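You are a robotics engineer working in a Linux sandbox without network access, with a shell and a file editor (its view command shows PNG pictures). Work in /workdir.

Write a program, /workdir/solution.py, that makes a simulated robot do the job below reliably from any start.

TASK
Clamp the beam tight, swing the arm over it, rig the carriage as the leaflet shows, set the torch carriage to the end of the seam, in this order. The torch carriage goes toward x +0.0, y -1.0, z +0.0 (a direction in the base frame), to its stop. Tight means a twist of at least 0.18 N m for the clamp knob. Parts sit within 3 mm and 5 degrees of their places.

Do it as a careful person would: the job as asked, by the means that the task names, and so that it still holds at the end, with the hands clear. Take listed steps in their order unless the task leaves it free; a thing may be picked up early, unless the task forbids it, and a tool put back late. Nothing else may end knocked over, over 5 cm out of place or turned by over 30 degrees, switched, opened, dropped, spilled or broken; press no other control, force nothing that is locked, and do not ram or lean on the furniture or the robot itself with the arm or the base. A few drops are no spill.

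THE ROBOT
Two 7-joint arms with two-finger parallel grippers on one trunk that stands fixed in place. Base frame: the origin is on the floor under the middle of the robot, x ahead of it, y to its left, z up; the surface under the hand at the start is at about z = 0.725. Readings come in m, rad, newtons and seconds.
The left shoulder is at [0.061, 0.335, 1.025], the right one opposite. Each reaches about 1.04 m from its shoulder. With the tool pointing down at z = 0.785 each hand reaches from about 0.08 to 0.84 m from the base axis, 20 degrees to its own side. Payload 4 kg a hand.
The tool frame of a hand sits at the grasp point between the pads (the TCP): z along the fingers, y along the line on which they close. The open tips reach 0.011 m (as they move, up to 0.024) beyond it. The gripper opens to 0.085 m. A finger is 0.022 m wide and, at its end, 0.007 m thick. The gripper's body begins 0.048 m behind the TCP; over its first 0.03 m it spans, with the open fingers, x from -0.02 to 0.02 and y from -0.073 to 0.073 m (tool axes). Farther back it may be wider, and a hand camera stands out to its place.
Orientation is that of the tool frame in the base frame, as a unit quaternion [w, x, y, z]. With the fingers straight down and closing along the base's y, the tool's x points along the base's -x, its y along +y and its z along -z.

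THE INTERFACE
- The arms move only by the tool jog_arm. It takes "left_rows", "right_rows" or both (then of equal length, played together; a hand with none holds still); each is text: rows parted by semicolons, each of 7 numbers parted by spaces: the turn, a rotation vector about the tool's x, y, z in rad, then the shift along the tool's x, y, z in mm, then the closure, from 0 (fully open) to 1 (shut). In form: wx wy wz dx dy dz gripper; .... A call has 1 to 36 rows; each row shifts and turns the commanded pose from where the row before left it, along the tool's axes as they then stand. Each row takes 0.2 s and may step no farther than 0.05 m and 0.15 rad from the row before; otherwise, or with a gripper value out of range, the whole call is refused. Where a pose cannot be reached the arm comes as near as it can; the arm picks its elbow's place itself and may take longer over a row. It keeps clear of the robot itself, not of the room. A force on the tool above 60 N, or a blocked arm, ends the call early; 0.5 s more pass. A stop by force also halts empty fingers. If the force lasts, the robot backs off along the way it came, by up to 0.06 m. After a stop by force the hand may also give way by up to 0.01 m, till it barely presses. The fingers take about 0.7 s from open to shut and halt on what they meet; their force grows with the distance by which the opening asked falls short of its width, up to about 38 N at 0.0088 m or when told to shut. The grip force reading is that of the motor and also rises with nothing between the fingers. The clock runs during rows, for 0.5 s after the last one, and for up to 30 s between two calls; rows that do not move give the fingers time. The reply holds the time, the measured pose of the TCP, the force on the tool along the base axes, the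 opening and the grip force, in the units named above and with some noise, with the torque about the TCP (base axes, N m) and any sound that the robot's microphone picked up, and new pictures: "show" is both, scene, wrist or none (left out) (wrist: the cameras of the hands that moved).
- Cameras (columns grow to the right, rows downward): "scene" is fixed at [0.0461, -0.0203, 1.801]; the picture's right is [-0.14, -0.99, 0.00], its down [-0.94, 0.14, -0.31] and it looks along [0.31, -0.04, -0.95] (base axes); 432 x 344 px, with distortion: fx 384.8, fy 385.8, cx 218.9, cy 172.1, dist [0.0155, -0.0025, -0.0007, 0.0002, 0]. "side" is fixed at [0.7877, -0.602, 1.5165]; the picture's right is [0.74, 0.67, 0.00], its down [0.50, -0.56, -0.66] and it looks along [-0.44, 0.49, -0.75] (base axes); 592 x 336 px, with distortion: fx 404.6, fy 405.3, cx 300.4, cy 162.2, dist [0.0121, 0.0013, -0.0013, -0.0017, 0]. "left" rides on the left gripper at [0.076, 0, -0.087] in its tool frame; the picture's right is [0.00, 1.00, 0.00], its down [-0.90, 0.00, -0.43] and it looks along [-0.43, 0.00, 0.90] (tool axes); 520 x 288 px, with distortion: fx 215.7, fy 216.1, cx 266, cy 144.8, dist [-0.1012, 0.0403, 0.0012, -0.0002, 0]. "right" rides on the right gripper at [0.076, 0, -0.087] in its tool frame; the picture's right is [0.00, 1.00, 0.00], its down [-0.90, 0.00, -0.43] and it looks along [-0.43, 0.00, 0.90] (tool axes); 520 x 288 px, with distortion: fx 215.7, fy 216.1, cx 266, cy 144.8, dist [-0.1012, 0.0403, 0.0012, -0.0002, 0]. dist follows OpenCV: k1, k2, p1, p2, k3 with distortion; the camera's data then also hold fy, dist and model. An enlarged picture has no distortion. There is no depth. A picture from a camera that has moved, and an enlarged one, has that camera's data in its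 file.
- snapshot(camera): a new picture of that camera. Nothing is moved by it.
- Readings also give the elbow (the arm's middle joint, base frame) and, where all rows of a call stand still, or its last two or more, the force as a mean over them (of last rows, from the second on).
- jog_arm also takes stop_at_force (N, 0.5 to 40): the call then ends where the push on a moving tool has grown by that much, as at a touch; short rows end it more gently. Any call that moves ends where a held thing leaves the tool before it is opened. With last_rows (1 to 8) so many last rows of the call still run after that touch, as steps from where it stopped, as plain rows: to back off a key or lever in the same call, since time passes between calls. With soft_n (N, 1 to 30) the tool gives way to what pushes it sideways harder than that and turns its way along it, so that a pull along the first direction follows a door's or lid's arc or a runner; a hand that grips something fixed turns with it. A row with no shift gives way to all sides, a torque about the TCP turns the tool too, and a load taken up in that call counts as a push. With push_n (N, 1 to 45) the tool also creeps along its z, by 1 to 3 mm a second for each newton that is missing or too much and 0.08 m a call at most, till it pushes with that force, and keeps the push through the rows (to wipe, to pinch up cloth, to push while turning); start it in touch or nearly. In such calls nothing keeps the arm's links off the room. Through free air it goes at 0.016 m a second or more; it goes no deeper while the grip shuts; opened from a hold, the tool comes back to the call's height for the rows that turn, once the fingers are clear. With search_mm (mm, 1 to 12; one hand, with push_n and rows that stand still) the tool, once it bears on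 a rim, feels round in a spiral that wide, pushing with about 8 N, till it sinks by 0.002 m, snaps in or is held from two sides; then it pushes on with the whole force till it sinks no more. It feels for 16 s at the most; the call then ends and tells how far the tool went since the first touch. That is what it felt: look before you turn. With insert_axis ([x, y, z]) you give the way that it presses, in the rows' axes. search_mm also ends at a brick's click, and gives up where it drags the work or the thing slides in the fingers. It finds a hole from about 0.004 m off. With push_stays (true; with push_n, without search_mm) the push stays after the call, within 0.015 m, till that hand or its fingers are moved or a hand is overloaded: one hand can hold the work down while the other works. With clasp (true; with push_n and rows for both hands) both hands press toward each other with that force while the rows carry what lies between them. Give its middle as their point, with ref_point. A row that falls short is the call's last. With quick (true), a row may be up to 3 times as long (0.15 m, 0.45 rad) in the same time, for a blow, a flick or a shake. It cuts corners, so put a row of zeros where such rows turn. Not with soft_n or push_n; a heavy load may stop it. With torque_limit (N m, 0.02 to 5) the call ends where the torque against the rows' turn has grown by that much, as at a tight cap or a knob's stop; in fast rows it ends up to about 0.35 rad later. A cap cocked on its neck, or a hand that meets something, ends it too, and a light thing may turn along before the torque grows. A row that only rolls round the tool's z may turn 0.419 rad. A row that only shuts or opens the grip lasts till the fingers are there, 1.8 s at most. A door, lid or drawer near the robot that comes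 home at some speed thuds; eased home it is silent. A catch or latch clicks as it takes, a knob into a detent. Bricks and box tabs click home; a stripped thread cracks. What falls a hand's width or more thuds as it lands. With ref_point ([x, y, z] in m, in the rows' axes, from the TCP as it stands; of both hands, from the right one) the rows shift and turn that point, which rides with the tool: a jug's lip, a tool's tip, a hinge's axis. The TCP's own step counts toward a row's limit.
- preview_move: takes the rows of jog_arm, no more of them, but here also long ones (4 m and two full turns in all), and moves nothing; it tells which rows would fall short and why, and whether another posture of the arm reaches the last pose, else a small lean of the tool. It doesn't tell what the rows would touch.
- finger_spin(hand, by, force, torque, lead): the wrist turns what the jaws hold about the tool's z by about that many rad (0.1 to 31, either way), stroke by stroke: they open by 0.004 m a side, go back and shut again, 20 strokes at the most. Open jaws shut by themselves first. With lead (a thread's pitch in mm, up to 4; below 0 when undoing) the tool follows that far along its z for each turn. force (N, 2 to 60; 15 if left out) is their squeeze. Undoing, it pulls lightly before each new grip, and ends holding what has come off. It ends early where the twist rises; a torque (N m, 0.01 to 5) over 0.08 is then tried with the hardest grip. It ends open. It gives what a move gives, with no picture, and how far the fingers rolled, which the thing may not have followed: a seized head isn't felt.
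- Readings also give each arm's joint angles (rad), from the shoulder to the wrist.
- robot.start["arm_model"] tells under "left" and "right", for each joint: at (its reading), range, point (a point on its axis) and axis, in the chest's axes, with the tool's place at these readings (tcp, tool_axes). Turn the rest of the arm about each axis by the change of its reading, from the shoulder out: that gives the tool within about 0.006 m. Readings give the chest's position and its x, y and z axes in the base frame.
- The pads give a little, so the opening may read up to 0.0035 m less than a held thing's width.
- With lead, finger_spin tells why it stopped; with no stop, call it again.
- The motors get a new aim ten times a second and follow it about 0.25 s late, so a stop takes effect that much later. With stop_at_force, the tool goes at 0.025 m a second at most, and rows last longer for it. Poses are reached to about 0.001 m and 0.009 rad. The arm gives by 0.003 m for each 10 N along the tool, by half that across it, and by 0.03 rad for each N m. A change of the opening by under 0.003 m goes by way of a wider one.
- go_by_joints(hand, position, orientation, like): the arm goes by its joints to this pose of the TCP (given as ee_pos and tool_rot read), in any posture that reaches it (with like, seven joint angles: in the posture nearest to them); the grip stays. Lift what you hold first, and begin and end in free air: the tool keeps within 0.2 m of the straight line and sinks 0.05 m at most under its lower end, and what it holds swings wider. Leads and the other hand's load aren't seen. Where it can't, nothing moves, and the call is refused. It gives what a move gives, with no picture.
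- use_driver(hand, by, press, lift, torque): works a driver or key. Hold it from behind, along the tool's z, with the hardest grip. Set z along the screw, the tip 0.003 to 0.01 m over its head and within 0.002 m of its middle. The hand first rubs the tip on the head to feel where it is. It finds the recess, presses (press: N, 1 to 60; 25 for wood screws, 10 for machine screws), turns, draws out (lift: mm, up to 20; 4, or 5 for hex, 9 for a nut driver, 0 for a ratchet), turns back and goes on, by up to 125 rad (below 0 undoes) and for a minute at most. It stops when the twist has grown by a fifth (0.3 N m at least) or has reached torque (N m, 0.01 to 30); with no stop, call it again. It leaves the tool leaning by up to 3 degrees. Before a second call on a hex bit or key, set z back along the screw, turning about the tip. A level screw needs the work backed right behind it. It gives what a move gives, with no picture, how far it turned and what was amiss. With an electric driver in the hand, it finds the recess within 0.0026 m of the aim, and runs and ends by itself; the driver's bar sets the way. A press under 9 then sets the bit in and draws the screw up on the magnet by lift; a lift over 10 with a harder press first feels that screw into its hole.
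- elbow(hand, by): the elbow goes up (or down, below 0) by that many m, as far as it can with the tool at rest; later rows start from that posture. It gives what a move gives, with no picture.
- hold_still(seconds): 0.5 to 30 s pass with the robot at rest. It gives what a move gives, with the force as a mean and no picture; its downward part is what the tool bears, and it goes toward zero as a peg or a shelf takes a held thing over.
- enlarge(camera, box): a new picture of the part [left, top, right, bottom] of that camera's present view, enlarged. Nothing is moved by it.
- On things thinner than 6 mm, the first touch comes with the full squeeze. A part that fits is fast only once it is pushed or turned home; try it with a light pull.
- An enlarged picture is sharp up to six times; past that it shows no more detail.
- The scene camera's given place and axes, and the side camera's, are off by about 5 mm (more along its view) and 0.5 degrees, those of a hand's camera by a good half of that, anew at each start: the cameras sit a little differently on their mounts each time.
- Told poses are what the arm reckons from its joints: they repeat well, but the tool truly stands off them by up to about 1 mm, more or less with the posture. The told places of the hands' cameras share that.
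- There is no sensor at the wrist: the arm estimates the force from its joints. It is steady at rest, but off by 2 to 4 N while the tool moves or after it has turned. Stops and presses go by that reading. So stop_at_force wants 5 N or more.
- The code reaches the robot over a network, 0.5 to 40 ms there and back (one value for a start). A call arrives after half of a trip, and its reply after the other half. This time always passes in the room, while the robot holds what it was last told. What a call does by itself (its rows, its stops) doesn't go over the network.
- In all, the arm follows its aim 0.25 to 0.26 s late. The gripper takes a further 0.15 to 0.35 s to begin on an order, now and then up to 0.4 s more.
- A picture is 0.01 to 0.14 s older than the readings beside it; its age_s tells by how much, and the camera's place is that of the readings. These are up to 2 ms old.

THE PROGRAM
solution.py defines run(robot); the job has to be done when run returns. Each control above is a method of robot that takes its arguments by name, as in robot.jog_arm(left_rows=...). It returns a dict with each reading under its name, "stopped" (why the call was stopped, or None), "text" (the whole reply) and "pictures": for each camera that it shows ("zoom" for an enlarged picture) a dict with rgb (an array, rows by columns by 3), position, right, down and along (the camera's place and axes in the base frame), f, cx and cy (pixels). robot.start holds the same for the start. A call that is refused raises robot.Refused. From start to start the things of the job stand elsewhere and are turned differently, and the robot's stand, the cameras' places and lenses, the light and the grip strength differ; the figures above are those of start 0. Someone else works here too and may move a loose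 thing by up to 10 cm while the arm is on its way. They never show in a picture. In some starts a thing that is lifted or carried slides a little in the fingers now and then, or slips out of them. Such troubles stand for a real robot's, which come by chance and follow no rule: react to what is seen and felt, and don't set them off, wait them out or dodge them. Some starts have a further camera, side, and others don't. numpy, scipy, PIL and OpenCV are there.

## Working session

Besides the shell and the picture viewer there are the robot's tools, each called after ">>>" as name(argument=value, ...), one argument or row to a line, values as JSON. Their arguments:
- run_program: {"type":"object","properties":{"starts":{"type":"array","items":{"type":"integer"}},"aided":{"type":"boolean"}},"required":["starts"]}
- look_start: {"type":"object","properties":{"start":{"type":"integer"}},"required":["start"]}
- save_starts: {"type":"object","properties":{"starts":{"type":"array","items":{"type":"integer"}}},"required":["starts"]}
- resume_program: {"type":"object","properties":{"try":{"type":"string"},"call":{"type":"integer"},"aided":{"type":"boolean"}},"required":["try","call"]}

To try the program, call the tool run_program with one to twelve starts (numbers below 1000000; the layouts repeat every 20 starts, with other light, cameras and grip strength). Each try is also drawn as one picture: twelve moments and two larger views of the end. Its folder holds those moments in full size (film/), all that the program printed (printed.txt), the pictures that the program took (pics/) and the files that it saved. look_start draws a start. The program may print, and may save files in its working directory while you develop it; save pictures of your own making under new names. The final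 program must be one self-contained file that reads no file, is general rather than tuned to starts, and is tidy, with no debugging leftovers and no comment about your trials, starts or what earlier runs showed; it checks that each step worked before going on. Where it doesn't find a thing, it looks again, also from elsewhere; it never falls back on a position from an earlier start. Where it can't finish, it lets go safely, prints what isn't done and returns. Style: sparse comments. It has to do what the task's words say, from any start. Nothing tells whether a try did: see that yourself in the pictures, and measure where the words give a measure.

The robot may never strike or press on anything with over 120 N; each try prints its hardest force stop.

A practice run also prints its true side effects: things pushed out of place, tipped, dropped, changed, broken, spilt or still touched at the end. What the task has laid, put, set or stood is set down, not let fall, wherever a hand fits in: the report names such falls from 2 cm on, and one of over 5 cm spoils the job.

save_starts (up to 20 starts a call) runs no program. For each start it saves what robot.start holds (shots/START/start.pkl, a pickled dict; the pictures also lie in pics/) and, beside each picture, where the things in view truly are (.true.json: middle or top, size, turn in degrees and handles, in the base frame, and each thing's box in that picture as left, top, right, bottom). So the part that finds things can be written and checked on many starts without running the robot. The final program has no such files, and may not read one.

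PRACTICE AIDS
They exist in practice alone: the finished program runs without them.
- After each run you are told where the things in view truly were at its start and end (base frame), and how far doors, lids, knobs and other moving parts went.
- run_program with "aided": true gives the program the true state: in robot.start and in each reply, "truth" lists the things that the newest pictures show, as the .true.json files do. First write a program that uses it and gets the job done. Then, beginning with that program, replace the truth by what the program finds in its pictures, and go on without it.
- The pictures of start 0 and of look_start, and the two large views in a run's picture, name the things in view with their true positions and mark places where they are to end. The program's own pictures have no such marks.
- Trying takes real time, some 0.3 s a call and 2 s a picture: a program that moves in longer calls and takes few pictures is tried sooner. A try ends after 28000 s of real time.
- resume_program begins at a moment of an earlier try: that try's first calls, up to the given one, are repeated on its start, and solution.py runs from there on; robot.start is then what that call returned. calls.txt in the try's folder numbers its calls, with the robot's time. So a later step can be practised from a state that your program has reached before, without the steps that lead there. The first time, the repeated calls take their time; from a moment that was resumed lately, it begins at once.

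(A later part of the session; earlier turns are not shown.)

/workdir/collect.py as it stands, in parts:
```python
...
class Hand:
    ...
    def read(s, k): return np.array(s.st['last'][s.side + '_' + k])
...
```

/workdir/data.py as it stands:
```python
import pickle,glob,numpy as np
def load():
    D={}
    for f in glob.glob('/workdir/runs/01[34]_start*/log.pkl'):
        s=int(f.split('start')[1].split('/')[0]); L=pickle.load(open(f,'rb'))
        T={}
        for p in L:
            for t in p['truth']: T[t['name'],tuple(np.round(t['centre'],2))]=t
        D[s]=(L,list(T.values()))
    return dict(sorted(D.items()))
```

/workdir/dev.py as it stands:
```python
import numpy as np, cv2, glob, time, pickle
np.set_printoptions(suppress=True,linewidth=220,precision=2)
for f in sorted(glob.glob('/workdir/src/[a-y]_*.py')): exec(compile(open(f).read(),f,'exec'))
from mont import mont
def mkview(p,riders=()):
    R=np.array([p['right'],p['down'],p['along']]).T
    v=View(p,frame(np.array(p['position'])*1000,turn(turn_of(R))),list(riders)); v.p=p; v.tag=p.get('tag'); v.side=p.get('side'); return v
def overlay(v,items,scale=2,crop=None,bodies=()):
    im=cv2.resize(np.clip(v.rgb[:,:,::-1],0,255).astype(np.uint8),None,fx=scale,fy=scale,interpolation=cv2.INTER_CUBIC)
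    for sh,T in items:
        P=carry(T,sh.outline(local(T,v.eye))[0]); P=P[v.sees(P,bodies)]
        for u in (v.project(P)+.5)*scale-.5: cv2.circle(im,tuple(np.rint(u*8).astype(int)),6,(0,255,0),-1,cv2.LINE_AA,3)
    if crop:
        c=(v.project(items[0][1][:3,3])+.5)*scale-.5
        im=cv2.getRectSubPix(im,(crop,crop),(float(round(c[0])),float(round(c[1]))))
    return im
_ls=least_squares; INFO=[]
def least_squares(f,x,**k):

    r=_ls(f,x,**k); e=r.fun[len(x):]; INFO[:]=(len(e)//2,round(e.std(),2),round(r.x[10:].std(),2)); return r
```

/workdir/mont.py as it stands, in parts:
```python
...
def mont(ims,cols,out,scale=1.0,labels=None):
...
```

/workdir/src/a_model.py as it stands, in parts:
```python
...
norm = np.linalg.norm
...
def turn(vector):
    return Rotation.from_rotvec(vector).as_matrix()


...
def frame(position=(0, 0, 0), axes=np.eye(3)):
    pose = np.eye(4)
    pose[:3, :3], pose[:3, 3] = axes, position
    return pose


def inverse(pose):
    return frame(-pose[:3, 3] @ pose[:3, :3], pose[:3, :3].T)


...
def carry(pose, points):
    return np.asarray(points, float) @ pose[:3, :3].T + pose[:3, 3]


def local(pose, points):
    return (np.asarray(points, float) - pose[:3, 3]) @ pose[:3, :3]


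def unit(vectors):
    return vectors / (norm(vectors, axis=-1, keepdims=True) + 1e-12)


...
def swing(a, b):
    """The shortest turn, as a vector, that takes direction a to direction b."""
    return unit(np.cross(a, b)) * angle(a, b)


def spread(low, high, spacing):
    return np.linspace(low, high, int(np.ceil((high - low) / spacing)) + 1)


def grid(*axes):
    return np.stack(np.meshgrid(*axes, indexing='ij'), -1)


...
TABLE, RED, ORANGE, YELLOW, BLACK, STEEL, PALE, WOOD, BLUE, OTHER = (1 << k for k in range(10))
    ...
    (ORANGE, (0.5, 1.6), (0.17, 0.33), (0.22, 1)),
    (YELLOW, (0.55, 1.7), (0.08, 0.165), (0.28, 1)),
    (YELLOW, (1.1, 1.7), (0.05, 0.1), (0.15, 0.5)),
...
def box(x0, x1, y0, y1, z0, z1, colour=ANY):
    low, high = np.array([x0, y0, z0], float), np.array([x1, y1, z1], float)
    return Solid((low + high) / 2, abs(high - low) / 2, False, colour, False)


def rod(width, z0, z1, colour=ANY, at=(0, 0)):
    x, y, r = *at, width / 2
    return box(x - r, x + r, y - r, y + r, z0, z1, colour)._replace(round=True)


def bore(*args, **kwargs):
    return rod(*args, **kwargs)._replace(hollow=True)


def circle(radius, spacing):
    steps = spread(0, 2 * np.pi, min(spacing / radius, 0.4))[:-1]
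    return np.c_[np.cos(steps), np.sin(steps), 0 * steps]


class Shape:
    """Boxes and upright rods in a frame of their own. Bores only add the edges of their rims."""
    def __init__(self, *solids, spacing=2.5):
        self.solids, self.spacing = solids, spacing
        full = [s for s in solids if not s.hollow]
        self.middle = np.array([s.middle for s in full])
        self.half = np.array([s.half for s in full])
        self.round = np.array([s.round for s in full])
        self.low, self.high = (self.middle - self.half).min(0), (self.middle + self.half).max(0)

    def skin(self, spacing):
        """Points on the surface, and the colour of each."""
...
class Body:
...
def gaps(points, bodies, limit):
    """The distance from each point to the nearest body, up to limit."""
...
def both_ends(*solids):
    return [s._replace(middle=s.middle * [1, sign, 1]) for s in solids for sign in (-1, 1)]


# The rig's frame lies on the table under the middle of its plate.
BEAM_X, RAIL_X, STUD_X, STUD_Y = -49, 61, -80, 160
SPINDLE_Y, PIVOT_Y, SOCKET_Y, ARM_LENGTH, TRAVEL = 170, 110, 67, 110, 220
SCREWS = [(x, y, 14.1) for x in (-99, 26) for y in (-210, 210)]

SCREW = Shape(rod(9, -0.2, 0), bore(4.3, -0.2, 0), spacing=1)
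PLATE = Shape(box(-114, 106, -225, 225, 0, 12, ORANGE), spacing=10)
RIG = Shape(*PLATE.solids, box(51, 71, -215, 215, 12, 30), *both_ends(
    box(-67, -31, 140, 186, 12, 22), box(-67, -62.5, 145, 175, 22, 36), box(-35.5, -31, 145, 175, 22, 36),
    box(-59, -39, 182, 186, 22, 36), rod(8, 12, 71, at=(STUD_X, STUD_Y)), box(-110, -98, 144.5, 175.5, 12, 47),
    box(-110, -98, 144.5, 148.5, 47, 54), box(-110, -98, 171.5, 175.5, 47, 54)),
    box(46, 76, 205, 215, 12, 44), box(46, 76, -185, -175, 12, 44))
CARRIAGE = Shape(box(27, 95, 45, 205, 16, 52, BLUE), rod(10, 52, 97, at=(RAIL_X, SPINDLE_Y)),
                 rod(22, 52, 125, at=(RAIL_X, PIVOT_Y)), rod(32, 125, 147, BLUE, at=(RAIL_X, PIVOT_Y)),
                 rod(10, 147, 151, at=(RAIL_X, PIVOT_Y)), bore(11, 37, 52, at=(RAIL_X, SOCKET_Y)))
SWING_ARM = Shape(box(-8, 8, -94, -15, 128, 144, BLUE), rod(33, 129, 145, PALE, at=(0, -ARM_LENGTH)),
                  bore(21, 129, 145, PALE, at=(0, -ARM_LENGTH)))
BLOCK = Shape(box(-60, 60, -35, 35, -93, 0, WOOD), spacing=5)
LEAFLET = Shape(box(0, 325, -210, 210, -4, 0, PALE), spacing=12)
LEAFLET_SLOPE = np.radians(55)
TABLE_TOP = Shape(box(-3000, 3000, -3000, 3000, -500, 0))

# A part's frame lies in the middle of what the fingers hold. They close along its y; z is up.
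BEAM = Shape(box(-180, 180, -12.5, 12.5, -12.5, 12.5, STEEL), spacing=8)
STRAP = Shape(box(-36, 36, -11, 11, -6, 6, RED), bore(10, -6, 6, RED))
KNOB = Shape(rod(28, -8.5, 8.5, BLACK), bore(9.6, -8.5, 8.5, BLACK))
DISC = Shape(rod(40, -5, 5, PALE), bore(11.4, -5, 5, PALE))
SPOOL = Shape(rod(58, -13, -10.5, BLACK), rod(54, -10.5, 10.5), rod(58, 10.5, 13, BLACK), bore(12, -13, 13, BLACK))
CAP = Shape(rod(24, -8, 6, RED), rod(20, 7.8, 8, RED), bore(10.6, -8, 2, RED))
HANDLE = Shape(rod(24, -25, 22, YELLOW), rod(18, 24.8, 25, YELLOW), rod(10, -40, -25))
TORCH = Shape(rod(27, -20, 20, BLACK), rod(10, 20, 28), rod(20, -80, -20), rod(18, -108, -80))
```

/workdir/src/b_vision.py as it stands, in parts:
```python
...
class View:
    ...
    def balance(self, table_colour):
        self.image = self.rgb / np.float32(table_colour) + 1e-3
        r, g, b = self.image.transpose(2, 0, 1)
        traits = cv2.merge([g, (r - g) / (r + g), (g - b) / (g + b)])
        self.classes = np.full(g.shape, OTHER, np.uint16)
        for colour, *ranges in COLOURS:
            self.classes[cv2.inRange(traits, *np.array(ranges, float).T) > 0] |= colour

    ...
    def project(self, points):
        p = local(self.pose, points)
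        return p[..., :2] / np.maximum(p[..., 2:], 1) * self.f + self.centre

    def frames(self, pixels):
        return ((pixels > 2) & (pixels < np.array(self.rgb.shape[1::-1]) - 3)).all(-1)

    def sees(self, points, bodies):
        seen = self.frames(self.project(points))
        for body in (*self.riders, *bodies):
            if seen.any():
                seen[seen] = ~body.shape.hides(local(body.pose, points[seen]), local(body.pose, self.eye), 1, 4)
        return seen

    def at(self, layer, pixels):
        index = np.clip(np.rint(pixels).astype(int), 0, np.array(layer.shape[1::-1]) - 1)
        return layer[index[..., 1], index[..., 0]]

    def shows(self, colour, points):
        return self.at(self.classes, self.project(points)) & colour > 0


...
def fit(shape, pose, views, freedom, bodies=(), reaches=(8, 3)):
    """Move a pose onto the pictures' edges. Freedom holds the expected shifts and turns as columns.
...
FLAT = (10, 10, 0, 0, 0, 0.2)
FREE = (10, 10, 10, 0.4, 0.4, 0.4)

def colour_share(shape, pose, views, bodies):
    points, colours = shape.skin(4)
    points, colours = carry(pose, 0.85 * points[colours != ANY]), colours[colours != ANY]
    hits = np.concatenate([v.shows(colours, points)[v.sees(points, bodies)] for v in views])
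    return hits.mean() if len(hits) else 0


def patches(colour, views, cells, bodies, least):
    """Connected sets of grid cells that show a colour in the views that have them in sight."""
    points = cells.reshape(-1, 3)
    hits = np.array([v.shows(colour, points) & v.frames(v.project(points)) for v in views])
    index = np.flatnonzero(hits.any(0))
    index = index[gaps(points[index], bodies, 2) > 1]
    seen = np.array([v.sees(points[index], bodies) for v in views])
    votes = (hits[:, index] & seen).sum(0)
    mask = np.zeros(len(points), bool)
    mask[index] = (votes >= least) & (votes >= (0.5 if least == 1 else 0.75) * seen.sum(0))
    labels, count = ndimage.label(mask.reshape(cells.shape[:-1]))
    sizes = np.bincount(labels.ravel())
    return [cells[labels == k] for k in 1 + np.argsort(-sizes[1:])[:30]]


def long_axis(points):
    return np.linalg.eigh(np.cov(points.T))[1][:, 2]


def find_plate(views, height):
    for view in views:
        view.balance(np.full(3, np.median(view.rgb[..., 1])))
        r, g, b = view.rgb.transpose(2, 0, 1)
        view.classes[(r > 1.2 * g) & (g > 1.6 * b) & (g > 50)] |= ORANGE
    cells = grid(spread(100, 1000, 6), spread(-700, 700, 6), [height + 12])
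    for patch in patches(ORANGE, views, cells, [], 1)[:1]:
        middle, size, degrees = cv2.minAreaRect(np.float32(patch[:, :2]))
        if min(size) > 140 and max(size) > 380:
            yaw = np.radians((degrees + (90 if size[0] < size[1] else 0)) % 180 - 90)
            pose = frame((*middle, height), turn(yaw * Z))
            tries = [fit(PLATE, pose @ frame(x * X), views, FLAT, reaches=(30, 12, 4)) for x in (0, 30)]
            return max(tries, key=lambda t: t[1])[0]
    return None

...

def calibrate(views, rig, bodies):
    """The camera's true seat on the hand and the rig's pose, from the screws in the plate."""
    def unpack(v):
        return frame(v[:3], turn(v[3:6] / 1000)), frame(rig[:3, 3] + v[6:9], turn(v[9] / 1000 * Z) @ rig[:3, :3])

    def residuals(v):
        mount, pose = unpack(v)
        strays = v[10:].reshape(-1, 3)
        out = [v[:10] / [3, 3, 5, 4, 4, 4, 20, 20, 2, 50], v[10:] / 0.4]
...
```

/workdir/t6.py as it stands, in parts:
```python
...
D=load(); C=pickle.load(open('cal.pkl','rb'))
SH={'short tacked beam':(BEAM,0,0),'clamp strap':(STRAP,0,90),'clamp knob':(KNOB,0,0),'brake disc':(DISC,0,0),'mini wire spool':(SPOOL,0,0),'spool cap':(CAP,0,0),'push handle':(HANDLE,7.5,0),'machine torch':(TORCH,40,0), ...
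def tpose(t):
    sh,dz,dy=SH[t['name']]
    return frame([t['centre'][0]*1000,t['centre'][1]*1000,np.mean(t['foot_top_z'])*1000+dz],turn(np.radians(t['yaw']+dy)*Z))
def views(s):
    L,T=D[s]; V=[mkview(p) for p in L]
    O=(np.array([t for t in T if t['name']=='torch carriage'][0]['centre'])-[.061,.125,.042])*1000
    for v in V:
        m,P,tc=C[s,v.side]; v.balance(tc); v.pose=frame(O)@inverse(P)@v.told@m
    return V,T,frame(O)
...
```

View /workdir/pics/m.png

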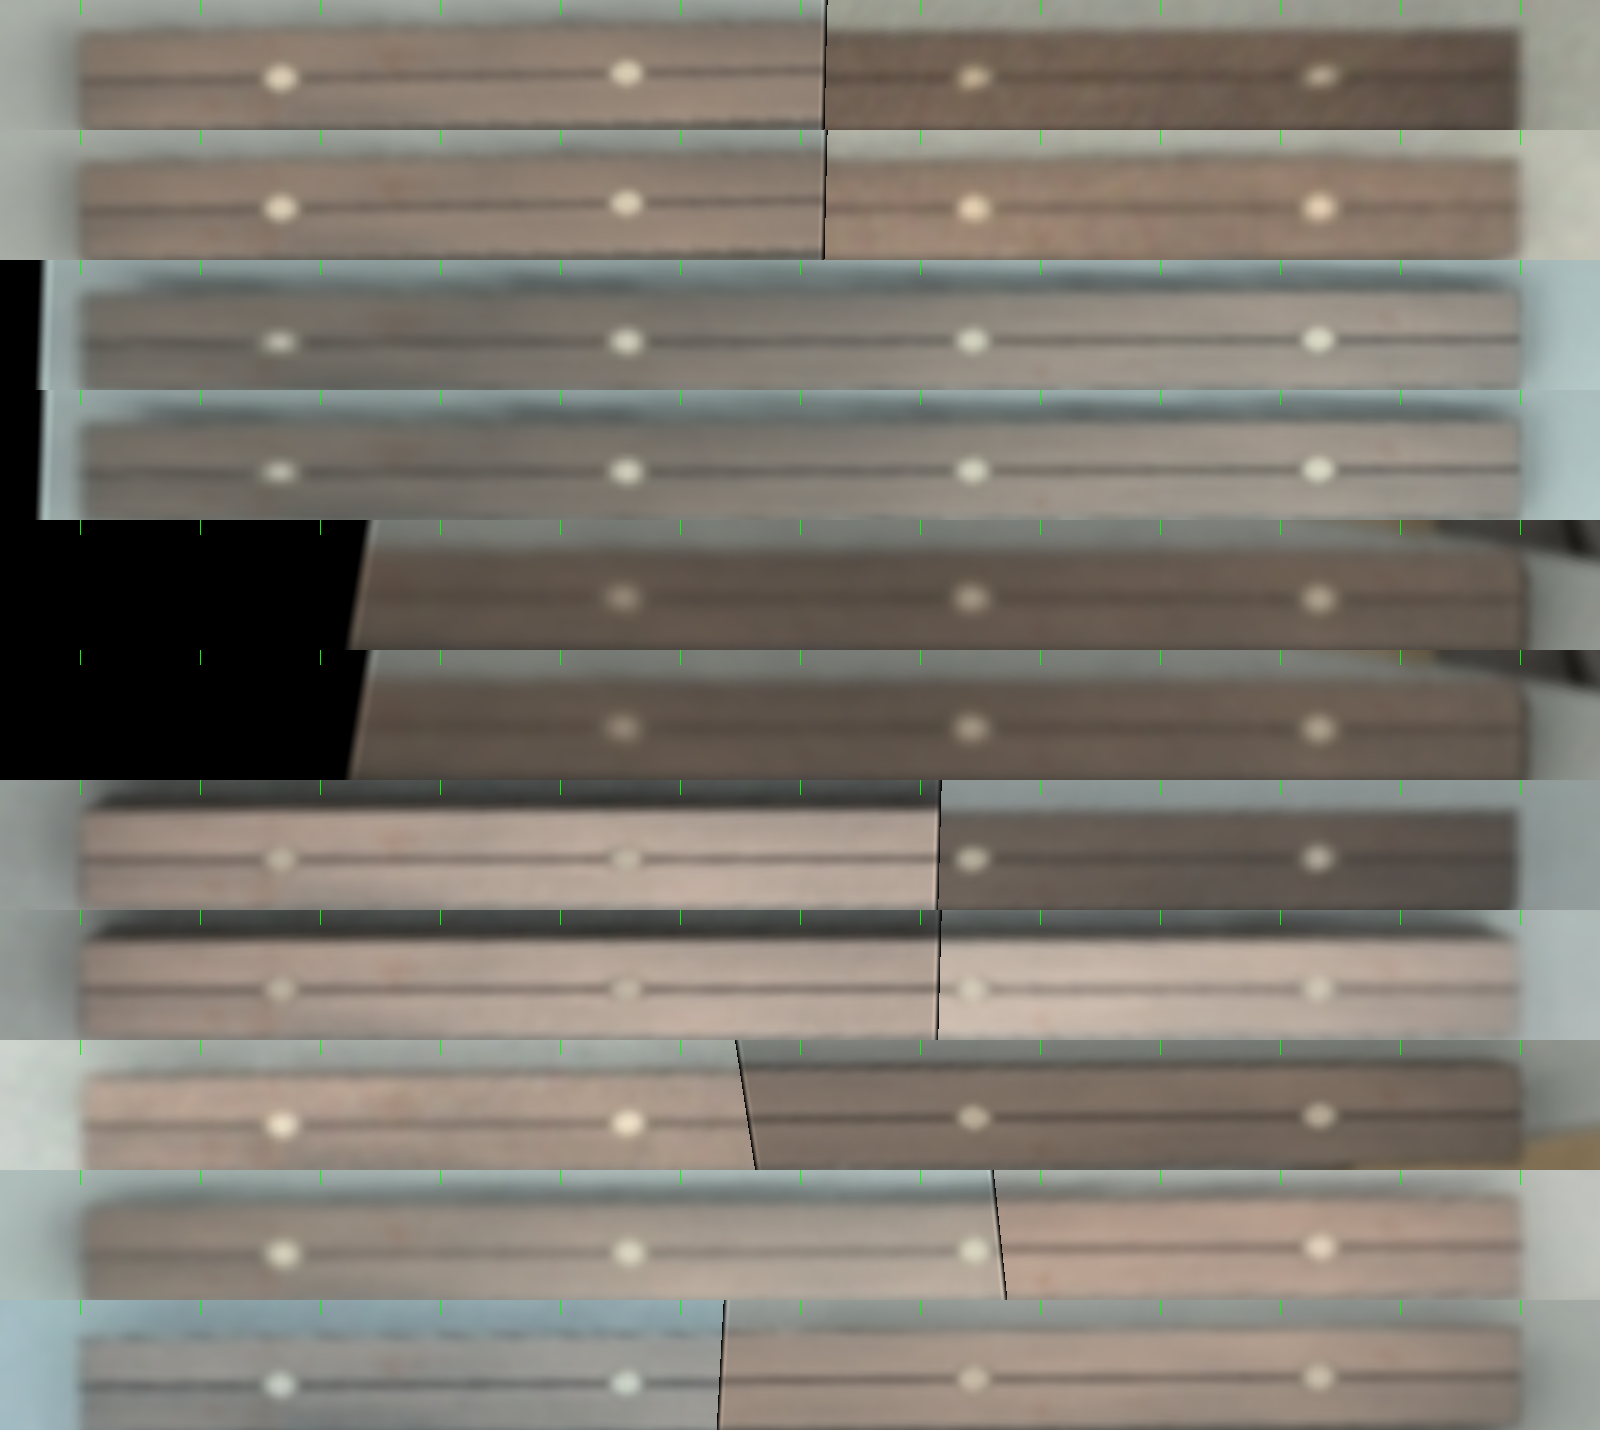

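View /workdir/pics/m2.png

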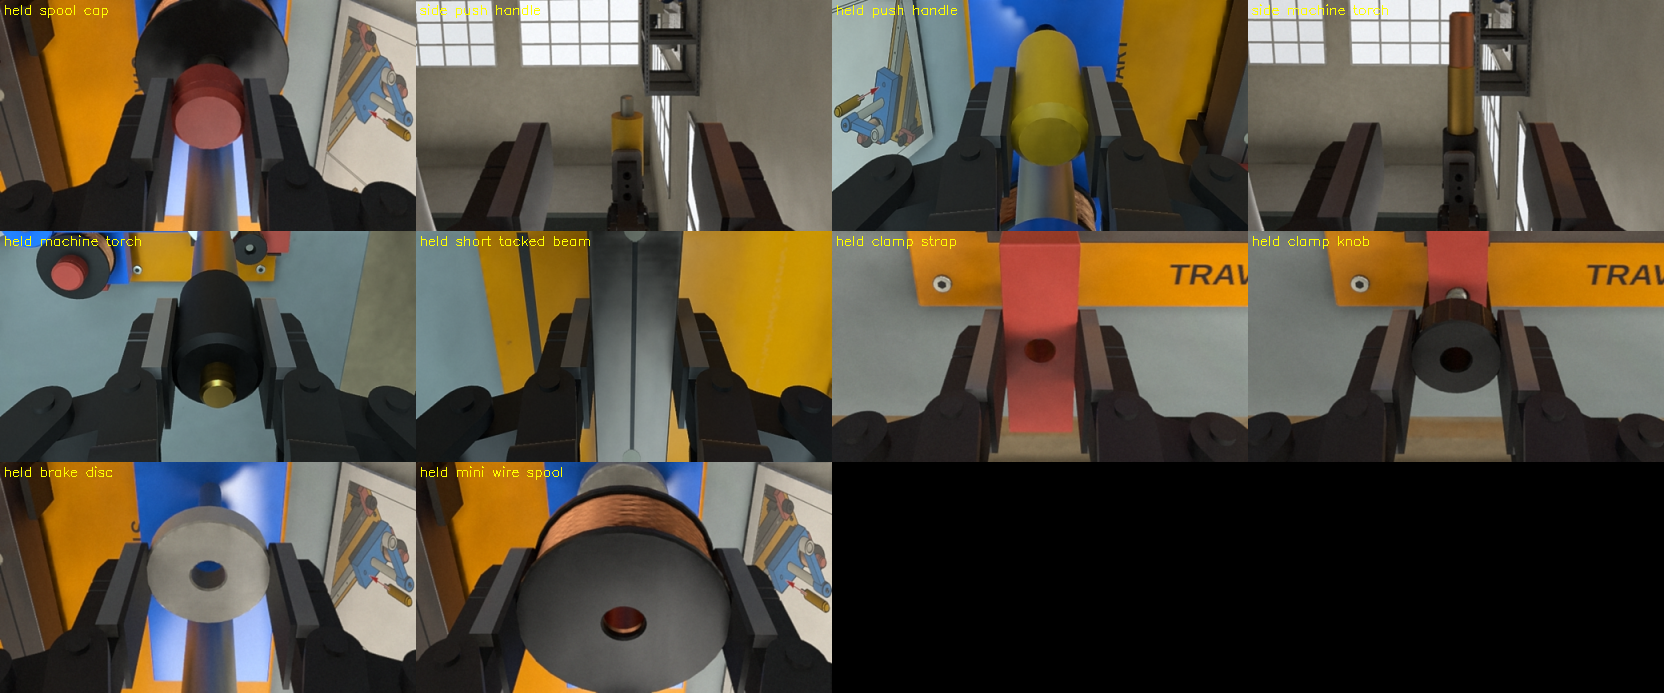

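```bash
cd /workdir && python3 - <<'E'
import re
s=open('src/a_model.py').read()
a=s.index("# The rig's frame lies"); s=s[:a]+'''BEAM_X, RAIL_X, STUD_X, STUD_Y = -49, 61, -80, 160
SPINDLE_Y, PIVOT_Y, SOCKET_Y, ARM_LENGTH, TRAVEL = 170, 110, 67, 110, 220
SCREWS = [(x, y, 14.1) for x in (-99, 26) for y in (-210, 210)]
TACKS = [(x, 0, 12.5) for x in (-129.6, -43.2, 43.2, 129.6)]

SCREW = Shape(rod(9, -0.2, 0), bore(4.3, -0.2, 0), spacing=1)
PLATE = Shape(box(-114, 106, -225, 225, 0, 12, ORANGE), spacing=10)
SADDLE = [box(-61.5, -36.5, 140, 182, 12, 22), box(-61.5, -36.5, 182, 187, 12, 38),
          box(-68, -62.5, 144, 176, 12, 38), box(-35.5, -30, 144, 176, 12, 38)]
HEEL = [box(-110, -98, 144.5, 175.5, 12, 47), box(-110, -98, 144.5, 148.5, 47, 54),
        box(-110, -98, 171.5, 175.5, 47, 54)]
RAIL = [box(51, 71, -215, 215, 12, 28), box(49, 73, 205, 213, 12, 52), box(49, 73, -183, -175, 12, 52)]
RIG = Shape(*PLATE.solids, *RAIL, *both_ends(*SADDLE, *HEEL, rod(8, 12, 71, at=(STUD_X, STUD_Y))))
CARRIAGE = Shape(box(27, 95, 45, 205, 22, 52, BLUE), rod(10, 52, 97, at=(RAIL_X, SPINDLE_Y)),
                 rod(22, 52, 125, at=(RAIL_X, PIVOT_Y)), rod(32, 125, 147, BLUE, at=(RAIL_X, PIVOT_Y)),
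                 rod(10, 147, 151, at=(RAIL_X, PIVOT_Y)), bore(11, 37, 52, at=(RAIL_X, SOCKET_Y)))
SWING_ARM = Shape(box(-8, 8, -94, -15, 128, 144, BLUE), rod(33, 129, 145, PALE, at=(0, -ARM_LENGTH)),
                  bore(21, 129, 145, PALE, at=(0, -ARM_LENGTH)))
BLOCK = Shape(box(-60, 60, -35, 35, -93, 0, WOOD), spacing=5)
LEAFLET = Shape(box(0, 325, -210, 210, -4, 0, PALE), spacing=12)
LEAFLET_SLOPE = np.radians(55)
TABLE_TOP = Shape(box(-3000, 3000, -3000, 3000, -500, 0))

# A part's frame lies in the middle of what the fingers hold. They close along its y; z is up.
BEAM = Shape(box(-180, 180, -12.5, 12.5, -12.5, 12.5, STEEL),
             *(bore(6.5, 12.4, z, STEEL, at=(x, y)) for x, y, z in TACKS), spacing=8)
STRAP = Shape(box(-36, 36, -11, 11, -6, 6, RED), bore(10, -6, 6, RED))
KNOB = Shape(rod(28, -8.5, 8.5, BLACK), bore(9.6, -8.5, 8.5, BLACK))
DISC = Shape(rod(40, -5, 5, PALE), bore(11.4, -5, 5, PALE))
SPOOL = Shape(rod(58, 10.5, 13, BLACK), rod(54, -10.5, 10.5), rod(58, -13, -10.5, BLACK), bore(12, -13, 13, BLACK))
CAP = Shape(rod(24, -8, 6, RED), rod(20, 7.8, 8, RED), bore(10.6, -8, 2, RED))
HANDLE = Shape(rod(24, -25, 21, YELLOW), rod(17, 24.8, 25, YELLOW), rod(10, -40, -25))
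TORCH = Shape(rod(27, -20, 17, BLACK), rod(22, 19.8, 20, BLACK), rod(9, 20, 28), rod(20, -80, -20),
              rod(18, -108, -80))
'''
s=s.replace("""        self.low, self.high = (self.middle""","""        self.colour, self.turned = solids[0].colour, solids[0].round
        self.low, self.high = (self.middle""")
s=s.replace("(YELLOW, (0.55, 1.7)","(YELLOW, (0.4, 1.7)")
open('src/a_model.py','w').write(s)

s=open('src/b_vision.py').read()
a=s.index("def colour_share"); b=s.index("def calibrate")
s=s[:a]+'''def colour_share(shape, pose, views, bodies):
    points, colours = shape.skin(4)
    points = carry(pose, 0.85 * points[colours == shape.colour])
    hits = np.concatenate([v.shows(shape.colour, points)[v.sees(points, bodies)] for v in views])
    return hits.mean() if len(hits) else 0


def best_fit(shape, guesses, views, freedom, bodies, reaches=(8, 3)):
    """The best pose that the guesses lead to, and how well edges and colour match there."""
    best = None, 0
    for guess in guesses:
        pose, support = fit(shape, guess, views, freedom, bodies, reaches)
        if support > best[1]:
            best = max(best, (pose, support * colour_share(shape, pose, views, bodies) ** 0.5), key=lambda b: b[1])
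    return best


def patches(colour, views, cells, bodies, least=1):
    """Connected sets of grid cells that show a colour in the views that see them, largest first."""
    points = cells.reshape(-1, 3)
    hits = np.array([v.shows(colour, points) & v.frames(v.project(points)) for v in views])
    index = np.flatnonzero(hits.sum(0) >= least)
    index = index[gaps(points[index], bodies, 2) > 1]
    seen = np.array([v.sees(points[index], bodies) for v in views])
    votes = (hits[:, index] & seen).sum(0)
    mask = np.zeros(len(points), bool)
    mask[index] = (votes >= least) & (votes >= (0.5 if least == 1 else 0.75) * seen.sum(0))
    labels = ndimage.label(mask.reshape(cells.shape[:-1]))[0].ravel()[mask]
    sizes = np.bincount(labels)
    return [points[mask][labels == k] for k in np.argsort(-sizes)[:40] if sizes[k] >= 8]


def main_axes(points):
    """The directions in which points spread, as rows, from the least to the most."""
    return np.linalg.eigh(np.cov(points.T))[1].T


def find_standing(shape, views, bodies, middle=(0, 0), span=(450, 750)):
    """Look for a shape that stands upright on the table."""
    size, height = 2 * shape.half[0], -shape.low[2]
    area = size[0] * size[1] * (np.pi / 4 if shape.turned else 1)
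    cells = grid(*(spread(m - s, m + s, 3) for m, s in zip(middle, span)), [height + shape.high[2]])
    guesses = []
    for patch in patches(shape.colour, views, cells, bodies):
        if 0.35 < 9 * len(patch) / area < 2.5:
            x = main_axes(patch)[2]
            pose = frame((*patch.mean(0)[:2], height), turn(np.arctan2(x[1], x[0]) * Z))
            extent = local(pose, patch)[:, 0]
            ends = sorted((extent.min() + size[0] / 2, extent.max() - size[0] / 2))
            guesses += [pose @ frame(t * X) for t in (ends if ends[1] - ends[0] > 10 else []) + [np.mean(ends)]]
    return best_fit(shape, guesses, views, FLAT, bodies, (12, 5, 3))


def find_fallen(shape, views, bodies, middle):
    """Look for a shape in any attitude, in views from several sides."""
    size = shape.high - shape.low
    span = 150 + size.max() / 4
    cells = grid(*(spread(m - span, m + span, 4) for m in middle[:2]), spread(3, 175, 4))
    guesses = []
    for patch in patches(shape.colour, views, cells, bodies, 2)[:6]:
        thin, _, long = main_axes(patch)
        if shape.turned:
            attitudes = [turn(swing(Z, z + 1e-6)) for z in (Z, -Z, thin, -thin, long, -long, *circle(1, 1)[::2])]
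        else:
            y = unit(np.cross(Z, long + 1e-6))
            attitudes = [np.c_[x, y, np.cross(x, y)] @ turn(k * np.pi / 6 * X)
                         for x in (long, np.cross(y, Z)) for k in range(-2, 4)]
        guesses += [frame(patch.mean(0), axes) for axes in attitudes]
    return best_fit(shape, guesses, views, FREE, bodies, (14, 8, 5, 3))


def seam_shows(pose, views):
    """How much brighter than the face around them the places of the beam's tack welds are."""
    contrasts = []
    for view, tack in product(views, TACKS):
        points = carry(pose, np.outer([0, -9, 9], X) + tack)
        if unit(view.eye - points[0]) @ pose[:3, 2] > 0.25 and view.sees(points, []).all():
            spot, *beside = view.at(view.rgb, view.project(points))[:, 1]
            contrasts.append(spot / (max(beside) + 1) - 1)
    return np.mean(contrasts) if contrasts else None


def find_plate(views):
    for view in views:
        view.balance(np.full(3, np.median(view.rgb[..., 1])))
        r, g, b = view.rgb.transpose(2, 0, 1)
        view.classes[(r > 1.2 * g) & (g > 1.6 * b) & (g > 50)] |= ORANGE
    for patch in patches(ORANGE, views, grid(spread(100, 1000, 6), spread(-700, 700, 6), [12]), []):
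        middle, size, degrees = cv2.minAreaRect(np.float32(patch[:, :2]))
        if 140 < min(size) < 260 and 380 < max(size) < 500:
            yaw = np.radians((degrees + (90 if size[0] < size[1] else 0)) % 180 - 90)
            pose = frame((*middle, 0), turn(yaw * Z))
            return best_fit(PLATE, [pose, pose @ frame(30 * X)], views, FLAT, [], (30, 12, 4))[0]
    return None


def find_leaflet(views, bodies):
    slope = frame(axes=turn(-LEAFLET_SLOPE * Y))

    def border(inset):
        foot = [(inset, y, 0) for y in spread(-200, 200, 20)]
        return carry(slope, foot + [(x, side * (210 - inset), 0) for x in spread(10, 130, 15) for side in (-1, 1)])

    def pale(points):
        return sum(v.shows(PALE, points) & v.frames(v.project(points)) for v in views).sum(-1)

    feet = grid(spread(110, 400, 10), spread(-300, 300, 12), [0]).reshape(-1, 1, 3)
    guesses = []
    for yaw in spread(-0.25, 0.25, 0.05):
        axes = turn(yaw * Z)
        votes = pale(feet + border(10) @ axes.T) - pale(feet + border(-12) @ axes.T)
        guesses.append((votes.max(), frame(feet[votes.argmax(), 0], axes) @ slope))
    return best_fit(LEAFLET, [max(guesses, key=lambda g: g[0])[1]], views, FLAT, bodies, (20, 8))


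def table_colour(views):
    beside = np.r_[spread(-450, -250, 10), spread(250, 450, 10)]
    points = grid(spread(-120, 120, 10), beside, [0]).reshape(-1, 3)
    return np.median(np.vstack([v.at(v.rgb, v.project(points[v.sees(points, [])])) for v in views]), 0)


'''+s[b:]
open('src/b_vision.py','w').write(s)
E
cat > t9.py <<'E'
from t6 import *
ims=[]
for s in D:
    V,T,rig=views(s); t0=time.time()
    V=[v for v in V if v.tag=='survey']
    for v in V: v.pose=inverse(rig)@v.pose
    B=[Body(RIG,frame()),Body(CARRIAGE,frame()),Body(SWING_ARM,frame((61,110,0)))]
    P,q=find_leaflet(V,B); B.append(Body(LEAFLET,P))
    t=[t for t in T if 'leaflet' in t['name']][0]
    print(s,'leaf %.2f'%q,np.round(carry(P,(162,0,0))-(np.array(t['centre'])*1000-rig[:3,3])),'%.1fs'%(time.time()-t0),end=' ')
    for n in ('torch block','short tacked beam','mini wire spool','clamp strap','clamp strap','brake disc','clamp knob','clamp knob','spool cap'):
        sh=SH[n][0]; P,q=find_standing(sh,V,B)
        if P is None: print(n.split()[-1],'NONE',end=' '); continue
        e=min(norm((inverse(rig)@tpose(t)-P)[:3,3]) for t in T if t['name']==n)
        B.append(Body(sh,P))
        print('%s %.2f/%.0f'%(n.split()[-1][:2],q,e),end=' ')
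    print('| false',' '.join('%.2f'%find_standing(sh,V,B)[1] for sh in (BLOCK,BEAM,SPOOL,STRAP,DISC,KNOB,CAP)).replace('0.00','-'),'%.1fs'%(time.time()-t0))
    if s in(0,8,14): ims+=[overlay(v,[(b.shape,b.pose) for b in B[2:]],1) for v in V[1::3]]
mont(ims,3,'pics/m.png')
E
python3 t9.py
```

```text
0 leaf 0.39 [-3.  2. -0.] 2.1s bl 0.61/1 be 0.60/1 sp 0.59/3 st 0.63/1 st 0.57/2 di 0.83/3 kn 0.82/1 kn 0.47/1 ca 0.71/2 | false 0.04 - 0.35 - 0.39 0.35 - 19.9s
1 leaf 0.40 [-4. -2. -0.] 2.1s bl 0.59/1 be 0.69/0 sp 0.63/1 st 0.87/2 st 0.87/1 di 0.85/1 kn 0.82/1 kn 0.78/1 ca 0.75/1 | false 0.05 - 0.24 - 0.55 0.53 0.73 18.0s
2 leaf 0.57 [-0. -1. -0.] 1.6s bl 0.67/1 be 0.67/0 sp 0.67/0 st 0.92/0 st 0.86/0 di 0.88/1 kn 0.84/1 kn 0.81/1 ca 0.72/0 | false 0.05 - 0.34 - 0.02 0.43 - 13.6s
3 leaf 0.47 [-1.  2. -0.] 0.8s bl 0.09/6 be 0.70/1 sp 0.50/0 st 0.82/2 st 0.82/1 di 0.67/1 kn 0.75/1 kn 0.57/0 ca 0.73/0 | false 0.07 - 0.06 - 0.42 0.22 - 7.0s
4 leaf 0.58 [-2. -1. -0.] 1.6s bl 0.60/0 be 0.63/1 sp 0.53/1 st 0.85/0 st 0.81/1 di 0.80/2 kn 0.76/2 kn 0.41/356 ca 0.74/2 | false 0.06 - 0.19 - 0.26 0.40 - 16.4s
5 leaf 0.61 [-2. -0. -0.] 1.0s bl 0.62/1 be 0.60/1 sp 0.58/0 st 0.89/1 st 0.87/0 di 0.83/0 kn 0.78/0 kn 0.62/1 ca 0.71/1 | false 0.03 - 0.08 - 0.37 0.23 0.69 8.9s
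7 leaf 0.41 [-2. -3. -0.] 1.1s bl 0.54/1 be 0.70/0 sp 0.60/1 st 0.88/0 st 0.79/1 di 0.85/0 kn 0.80/0 kn 0.64/1 ca 0.66/1 | false - - 0.21 - 0.42 0.44 - 8.3s
8 leaf 0.57 [-1. -1. -0.] 2.5s bl 0.22/19 be 0.65/0 sp 0.72/1 st 0.90/1 st 0.89/0 di 0.85/1 kn 0.82/1 kn 0.81/0 ca 0.77/1 | false 0.08 - 0.30 - 0.11 0.63 0.76 20.2s
9 leaf 0.44 [-2. -5. -0.] 2.2s bl 0.67/1 be 0.61/1 sp 0.63/1 st 0.89/0 st 0.85/1 di 0.71/0 kn 0.80/1 kn 0.79/0 ca 0.76/0 | false 0.06 - - - 0.11 0.48 0.73 19.2s
10 leaf 0.52 [ 0.  8. -0.] 1.4s bl 0.57/1 be 0.50/1 sp 0.59/4 st 0.86/1 st 0.79/3 di 0.87/3 kn 0.74/1 kn 0.69/0 ca 0.68/3 | false 0.03 - 0.20 - - 0.39 - 9.1s
11 leaf 0.44 [-2.  0. -0.] 1.0s bl 0.65/0 be 0.60/1 sp 0.57/1 st 0.85/0 st 0.82/1 di 0.81/0 kn 0.73/1 kn 0.68/1 ca 0.72/0 | false 0.02 - 0.03 - 0.47 0.45 - 8.1s
12 leaf 0.66 [-1. -2. -0.] 1.1s bl 0.12/15 be 0.64/0 sp 0.63/1 st 0.91/1 st 0.86/0 di 0.91/1 kn 0.79/1 kn 0.77/1 ca 0.72/2 | false 0.06 - 0.06 - - 0.17 - 8.1s
13 leaf 0.36 [-3.  1. -0.] 1.2s bl 0.57/2 be 0.66/0 sp 0.67/0 st 0.84/0 st 0.83/2 di 0.66/0 kn 0.71/1 kn 0.59/1 ca 0.77/1 | false 0.02 - 0.07 - 0.32 0.10 0.77 9.6s
14 leaf 0.51 [-2. -4. -0.] 1.1s bl 0.63/0 be 0.62/0 sp 0.45/1 st 0.89/0 st 0.76/0 di 0.72/1 kn 0.76/1 kn 0.76/0 ca 0.72/1 | false 0.06 - 0.05 - 0.41 0.24 - 9.2s
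16 leaf 0.52 [-2. -2. -0.] 1.1s bl 0.62/0 be 0.67/0 sp 0.54/0 st 0.83/0 st 0.80/0 di 0.77/0 kn 0.73/0 kn 0.54/0 ca 0.73/0 | false - - 0.06 - 0.10 0.41 0.71 8.2s
17 leaf 0.58 [-1. -1. -0.] 1.1s bl 0.19/20 be 0.70/0 sp 0.62/1 st 0.87/1 st 0.87/0 di 0.79/0 kn 0.82/0 kn 0.79/0 ca 0.75/0 | false 0.05 - 0.22 - 0.42 0.63 0.71 10.7s
18 leaf 0.54 [-1.  2. -0.] 0.8s bl 0.10/21 be 0.69/1 sp 0.49/1 st 0.90/1 st 0.84/0 di 0.78/0 kn 0.87/1 kn 0.70/1 ca 0.75/1 | false 0.01 - 0.18 - 0.50 0.15 0.72 6.8s
19 leaf 0.58 [ 0.  6. -0.] 0.9s bl 0.61/1 be 0.63/1 sp 0.67/0 st 0.88/0 st 0.88/0 di 0.78/0 kn 0.84/0 kn 0.65/1 ca 0.75/1 | false 0.05 - 0.19 - - 0.20 0.74 9.0s
```

View /workdir/pics/m.png

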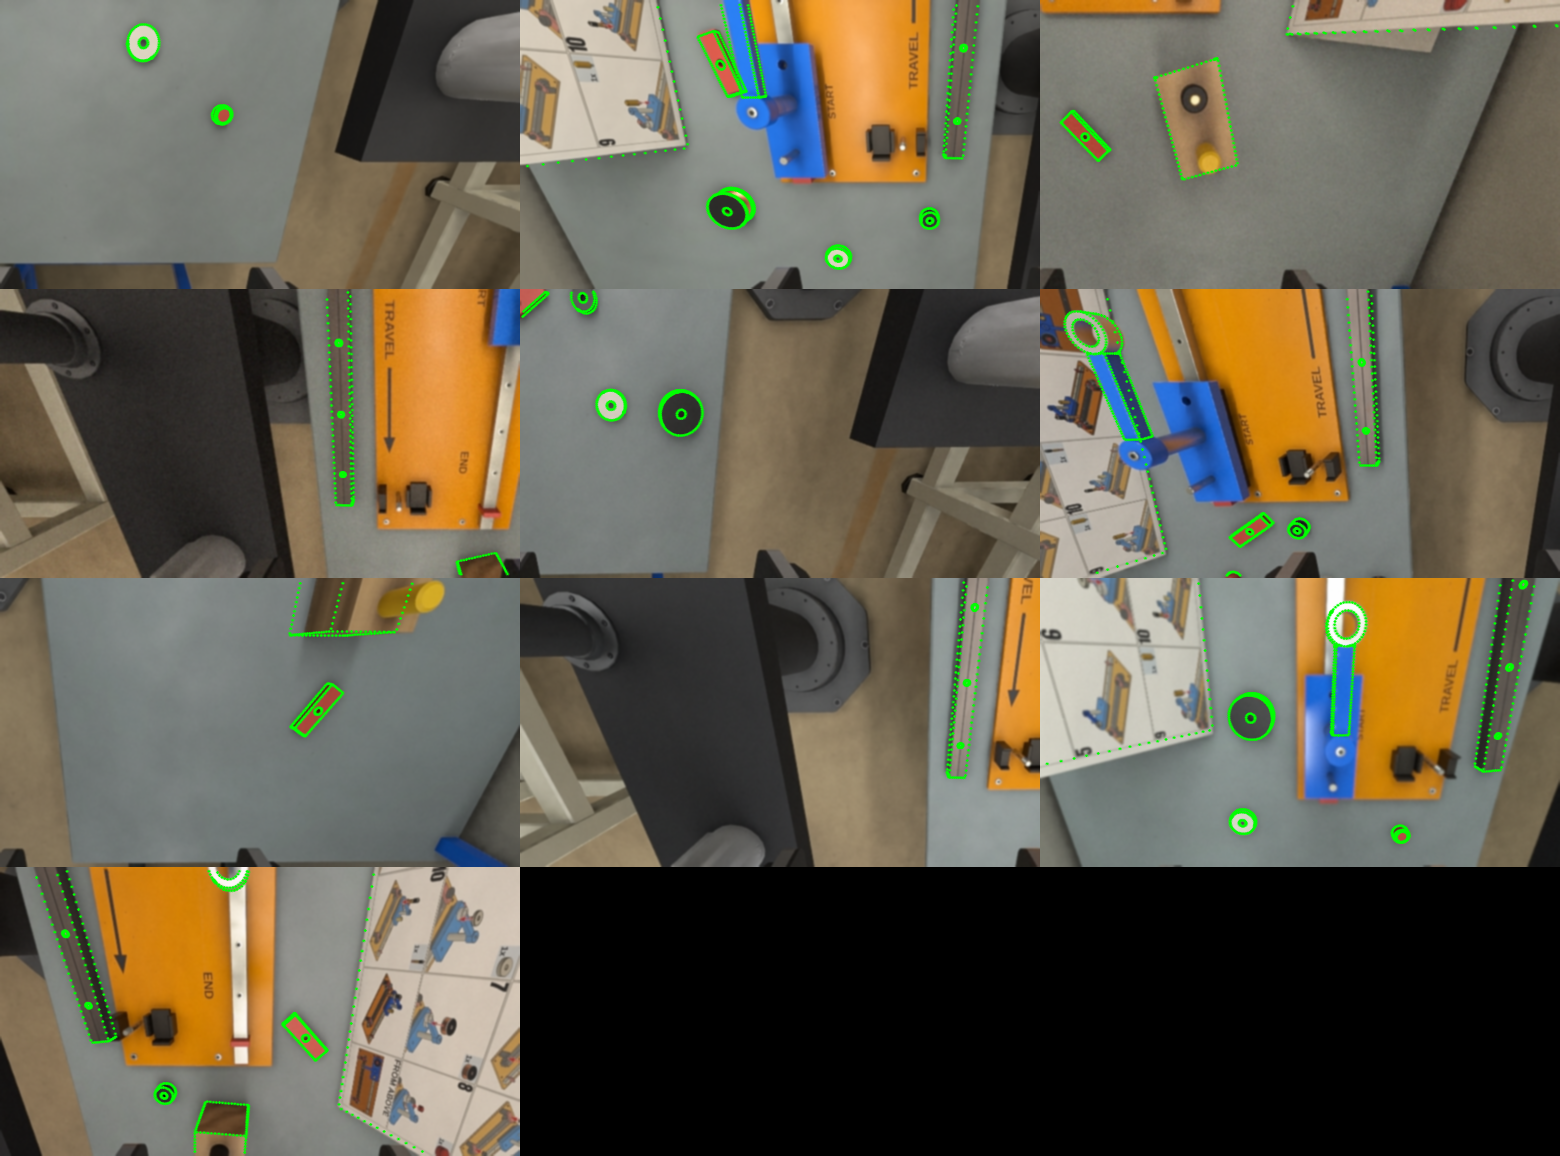

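```bash
cd /workdir && cat > t10.py <<'E'
from t6 import *
ims=[];lab=[]
for s in (1,4,8,9,17,18):
    V,T,rig=views(s)
    V=[v for v in V if v.tag=='survey']
    for v in V: v.pose=inverse(rig)@v.pose
    B=[Body(RIG,frame()),Body(CARRIAGE,frame()),Body(SWING_ARM,frame((61,110,0)))]
    P,q=find_leaflet(V,B); B.append(Body(LEAFLET,P))
    B+=[Body(SH[t['name']][0],inverse(rig)@tpose(t)) for t in T if t['name'] in SH]
    for n,sh in (('disc',DISC),('knob',KNOB),('cap',CAP)):
        P,q=find_standing(sh,V,B)
        if q>0.38:
            for v in V:
                if v.sees(P[None,:3,3],B).all():
                    ims.append(overlay(v,[(sh,P)],2,260)); lab.append('%d %s %.2f %s'%(s,n,q,np.round(P[:2,3])))
mont(ims,6,'pics/m.png',1,lab)
E
python3 t10.py
```

```text
(no output)
```

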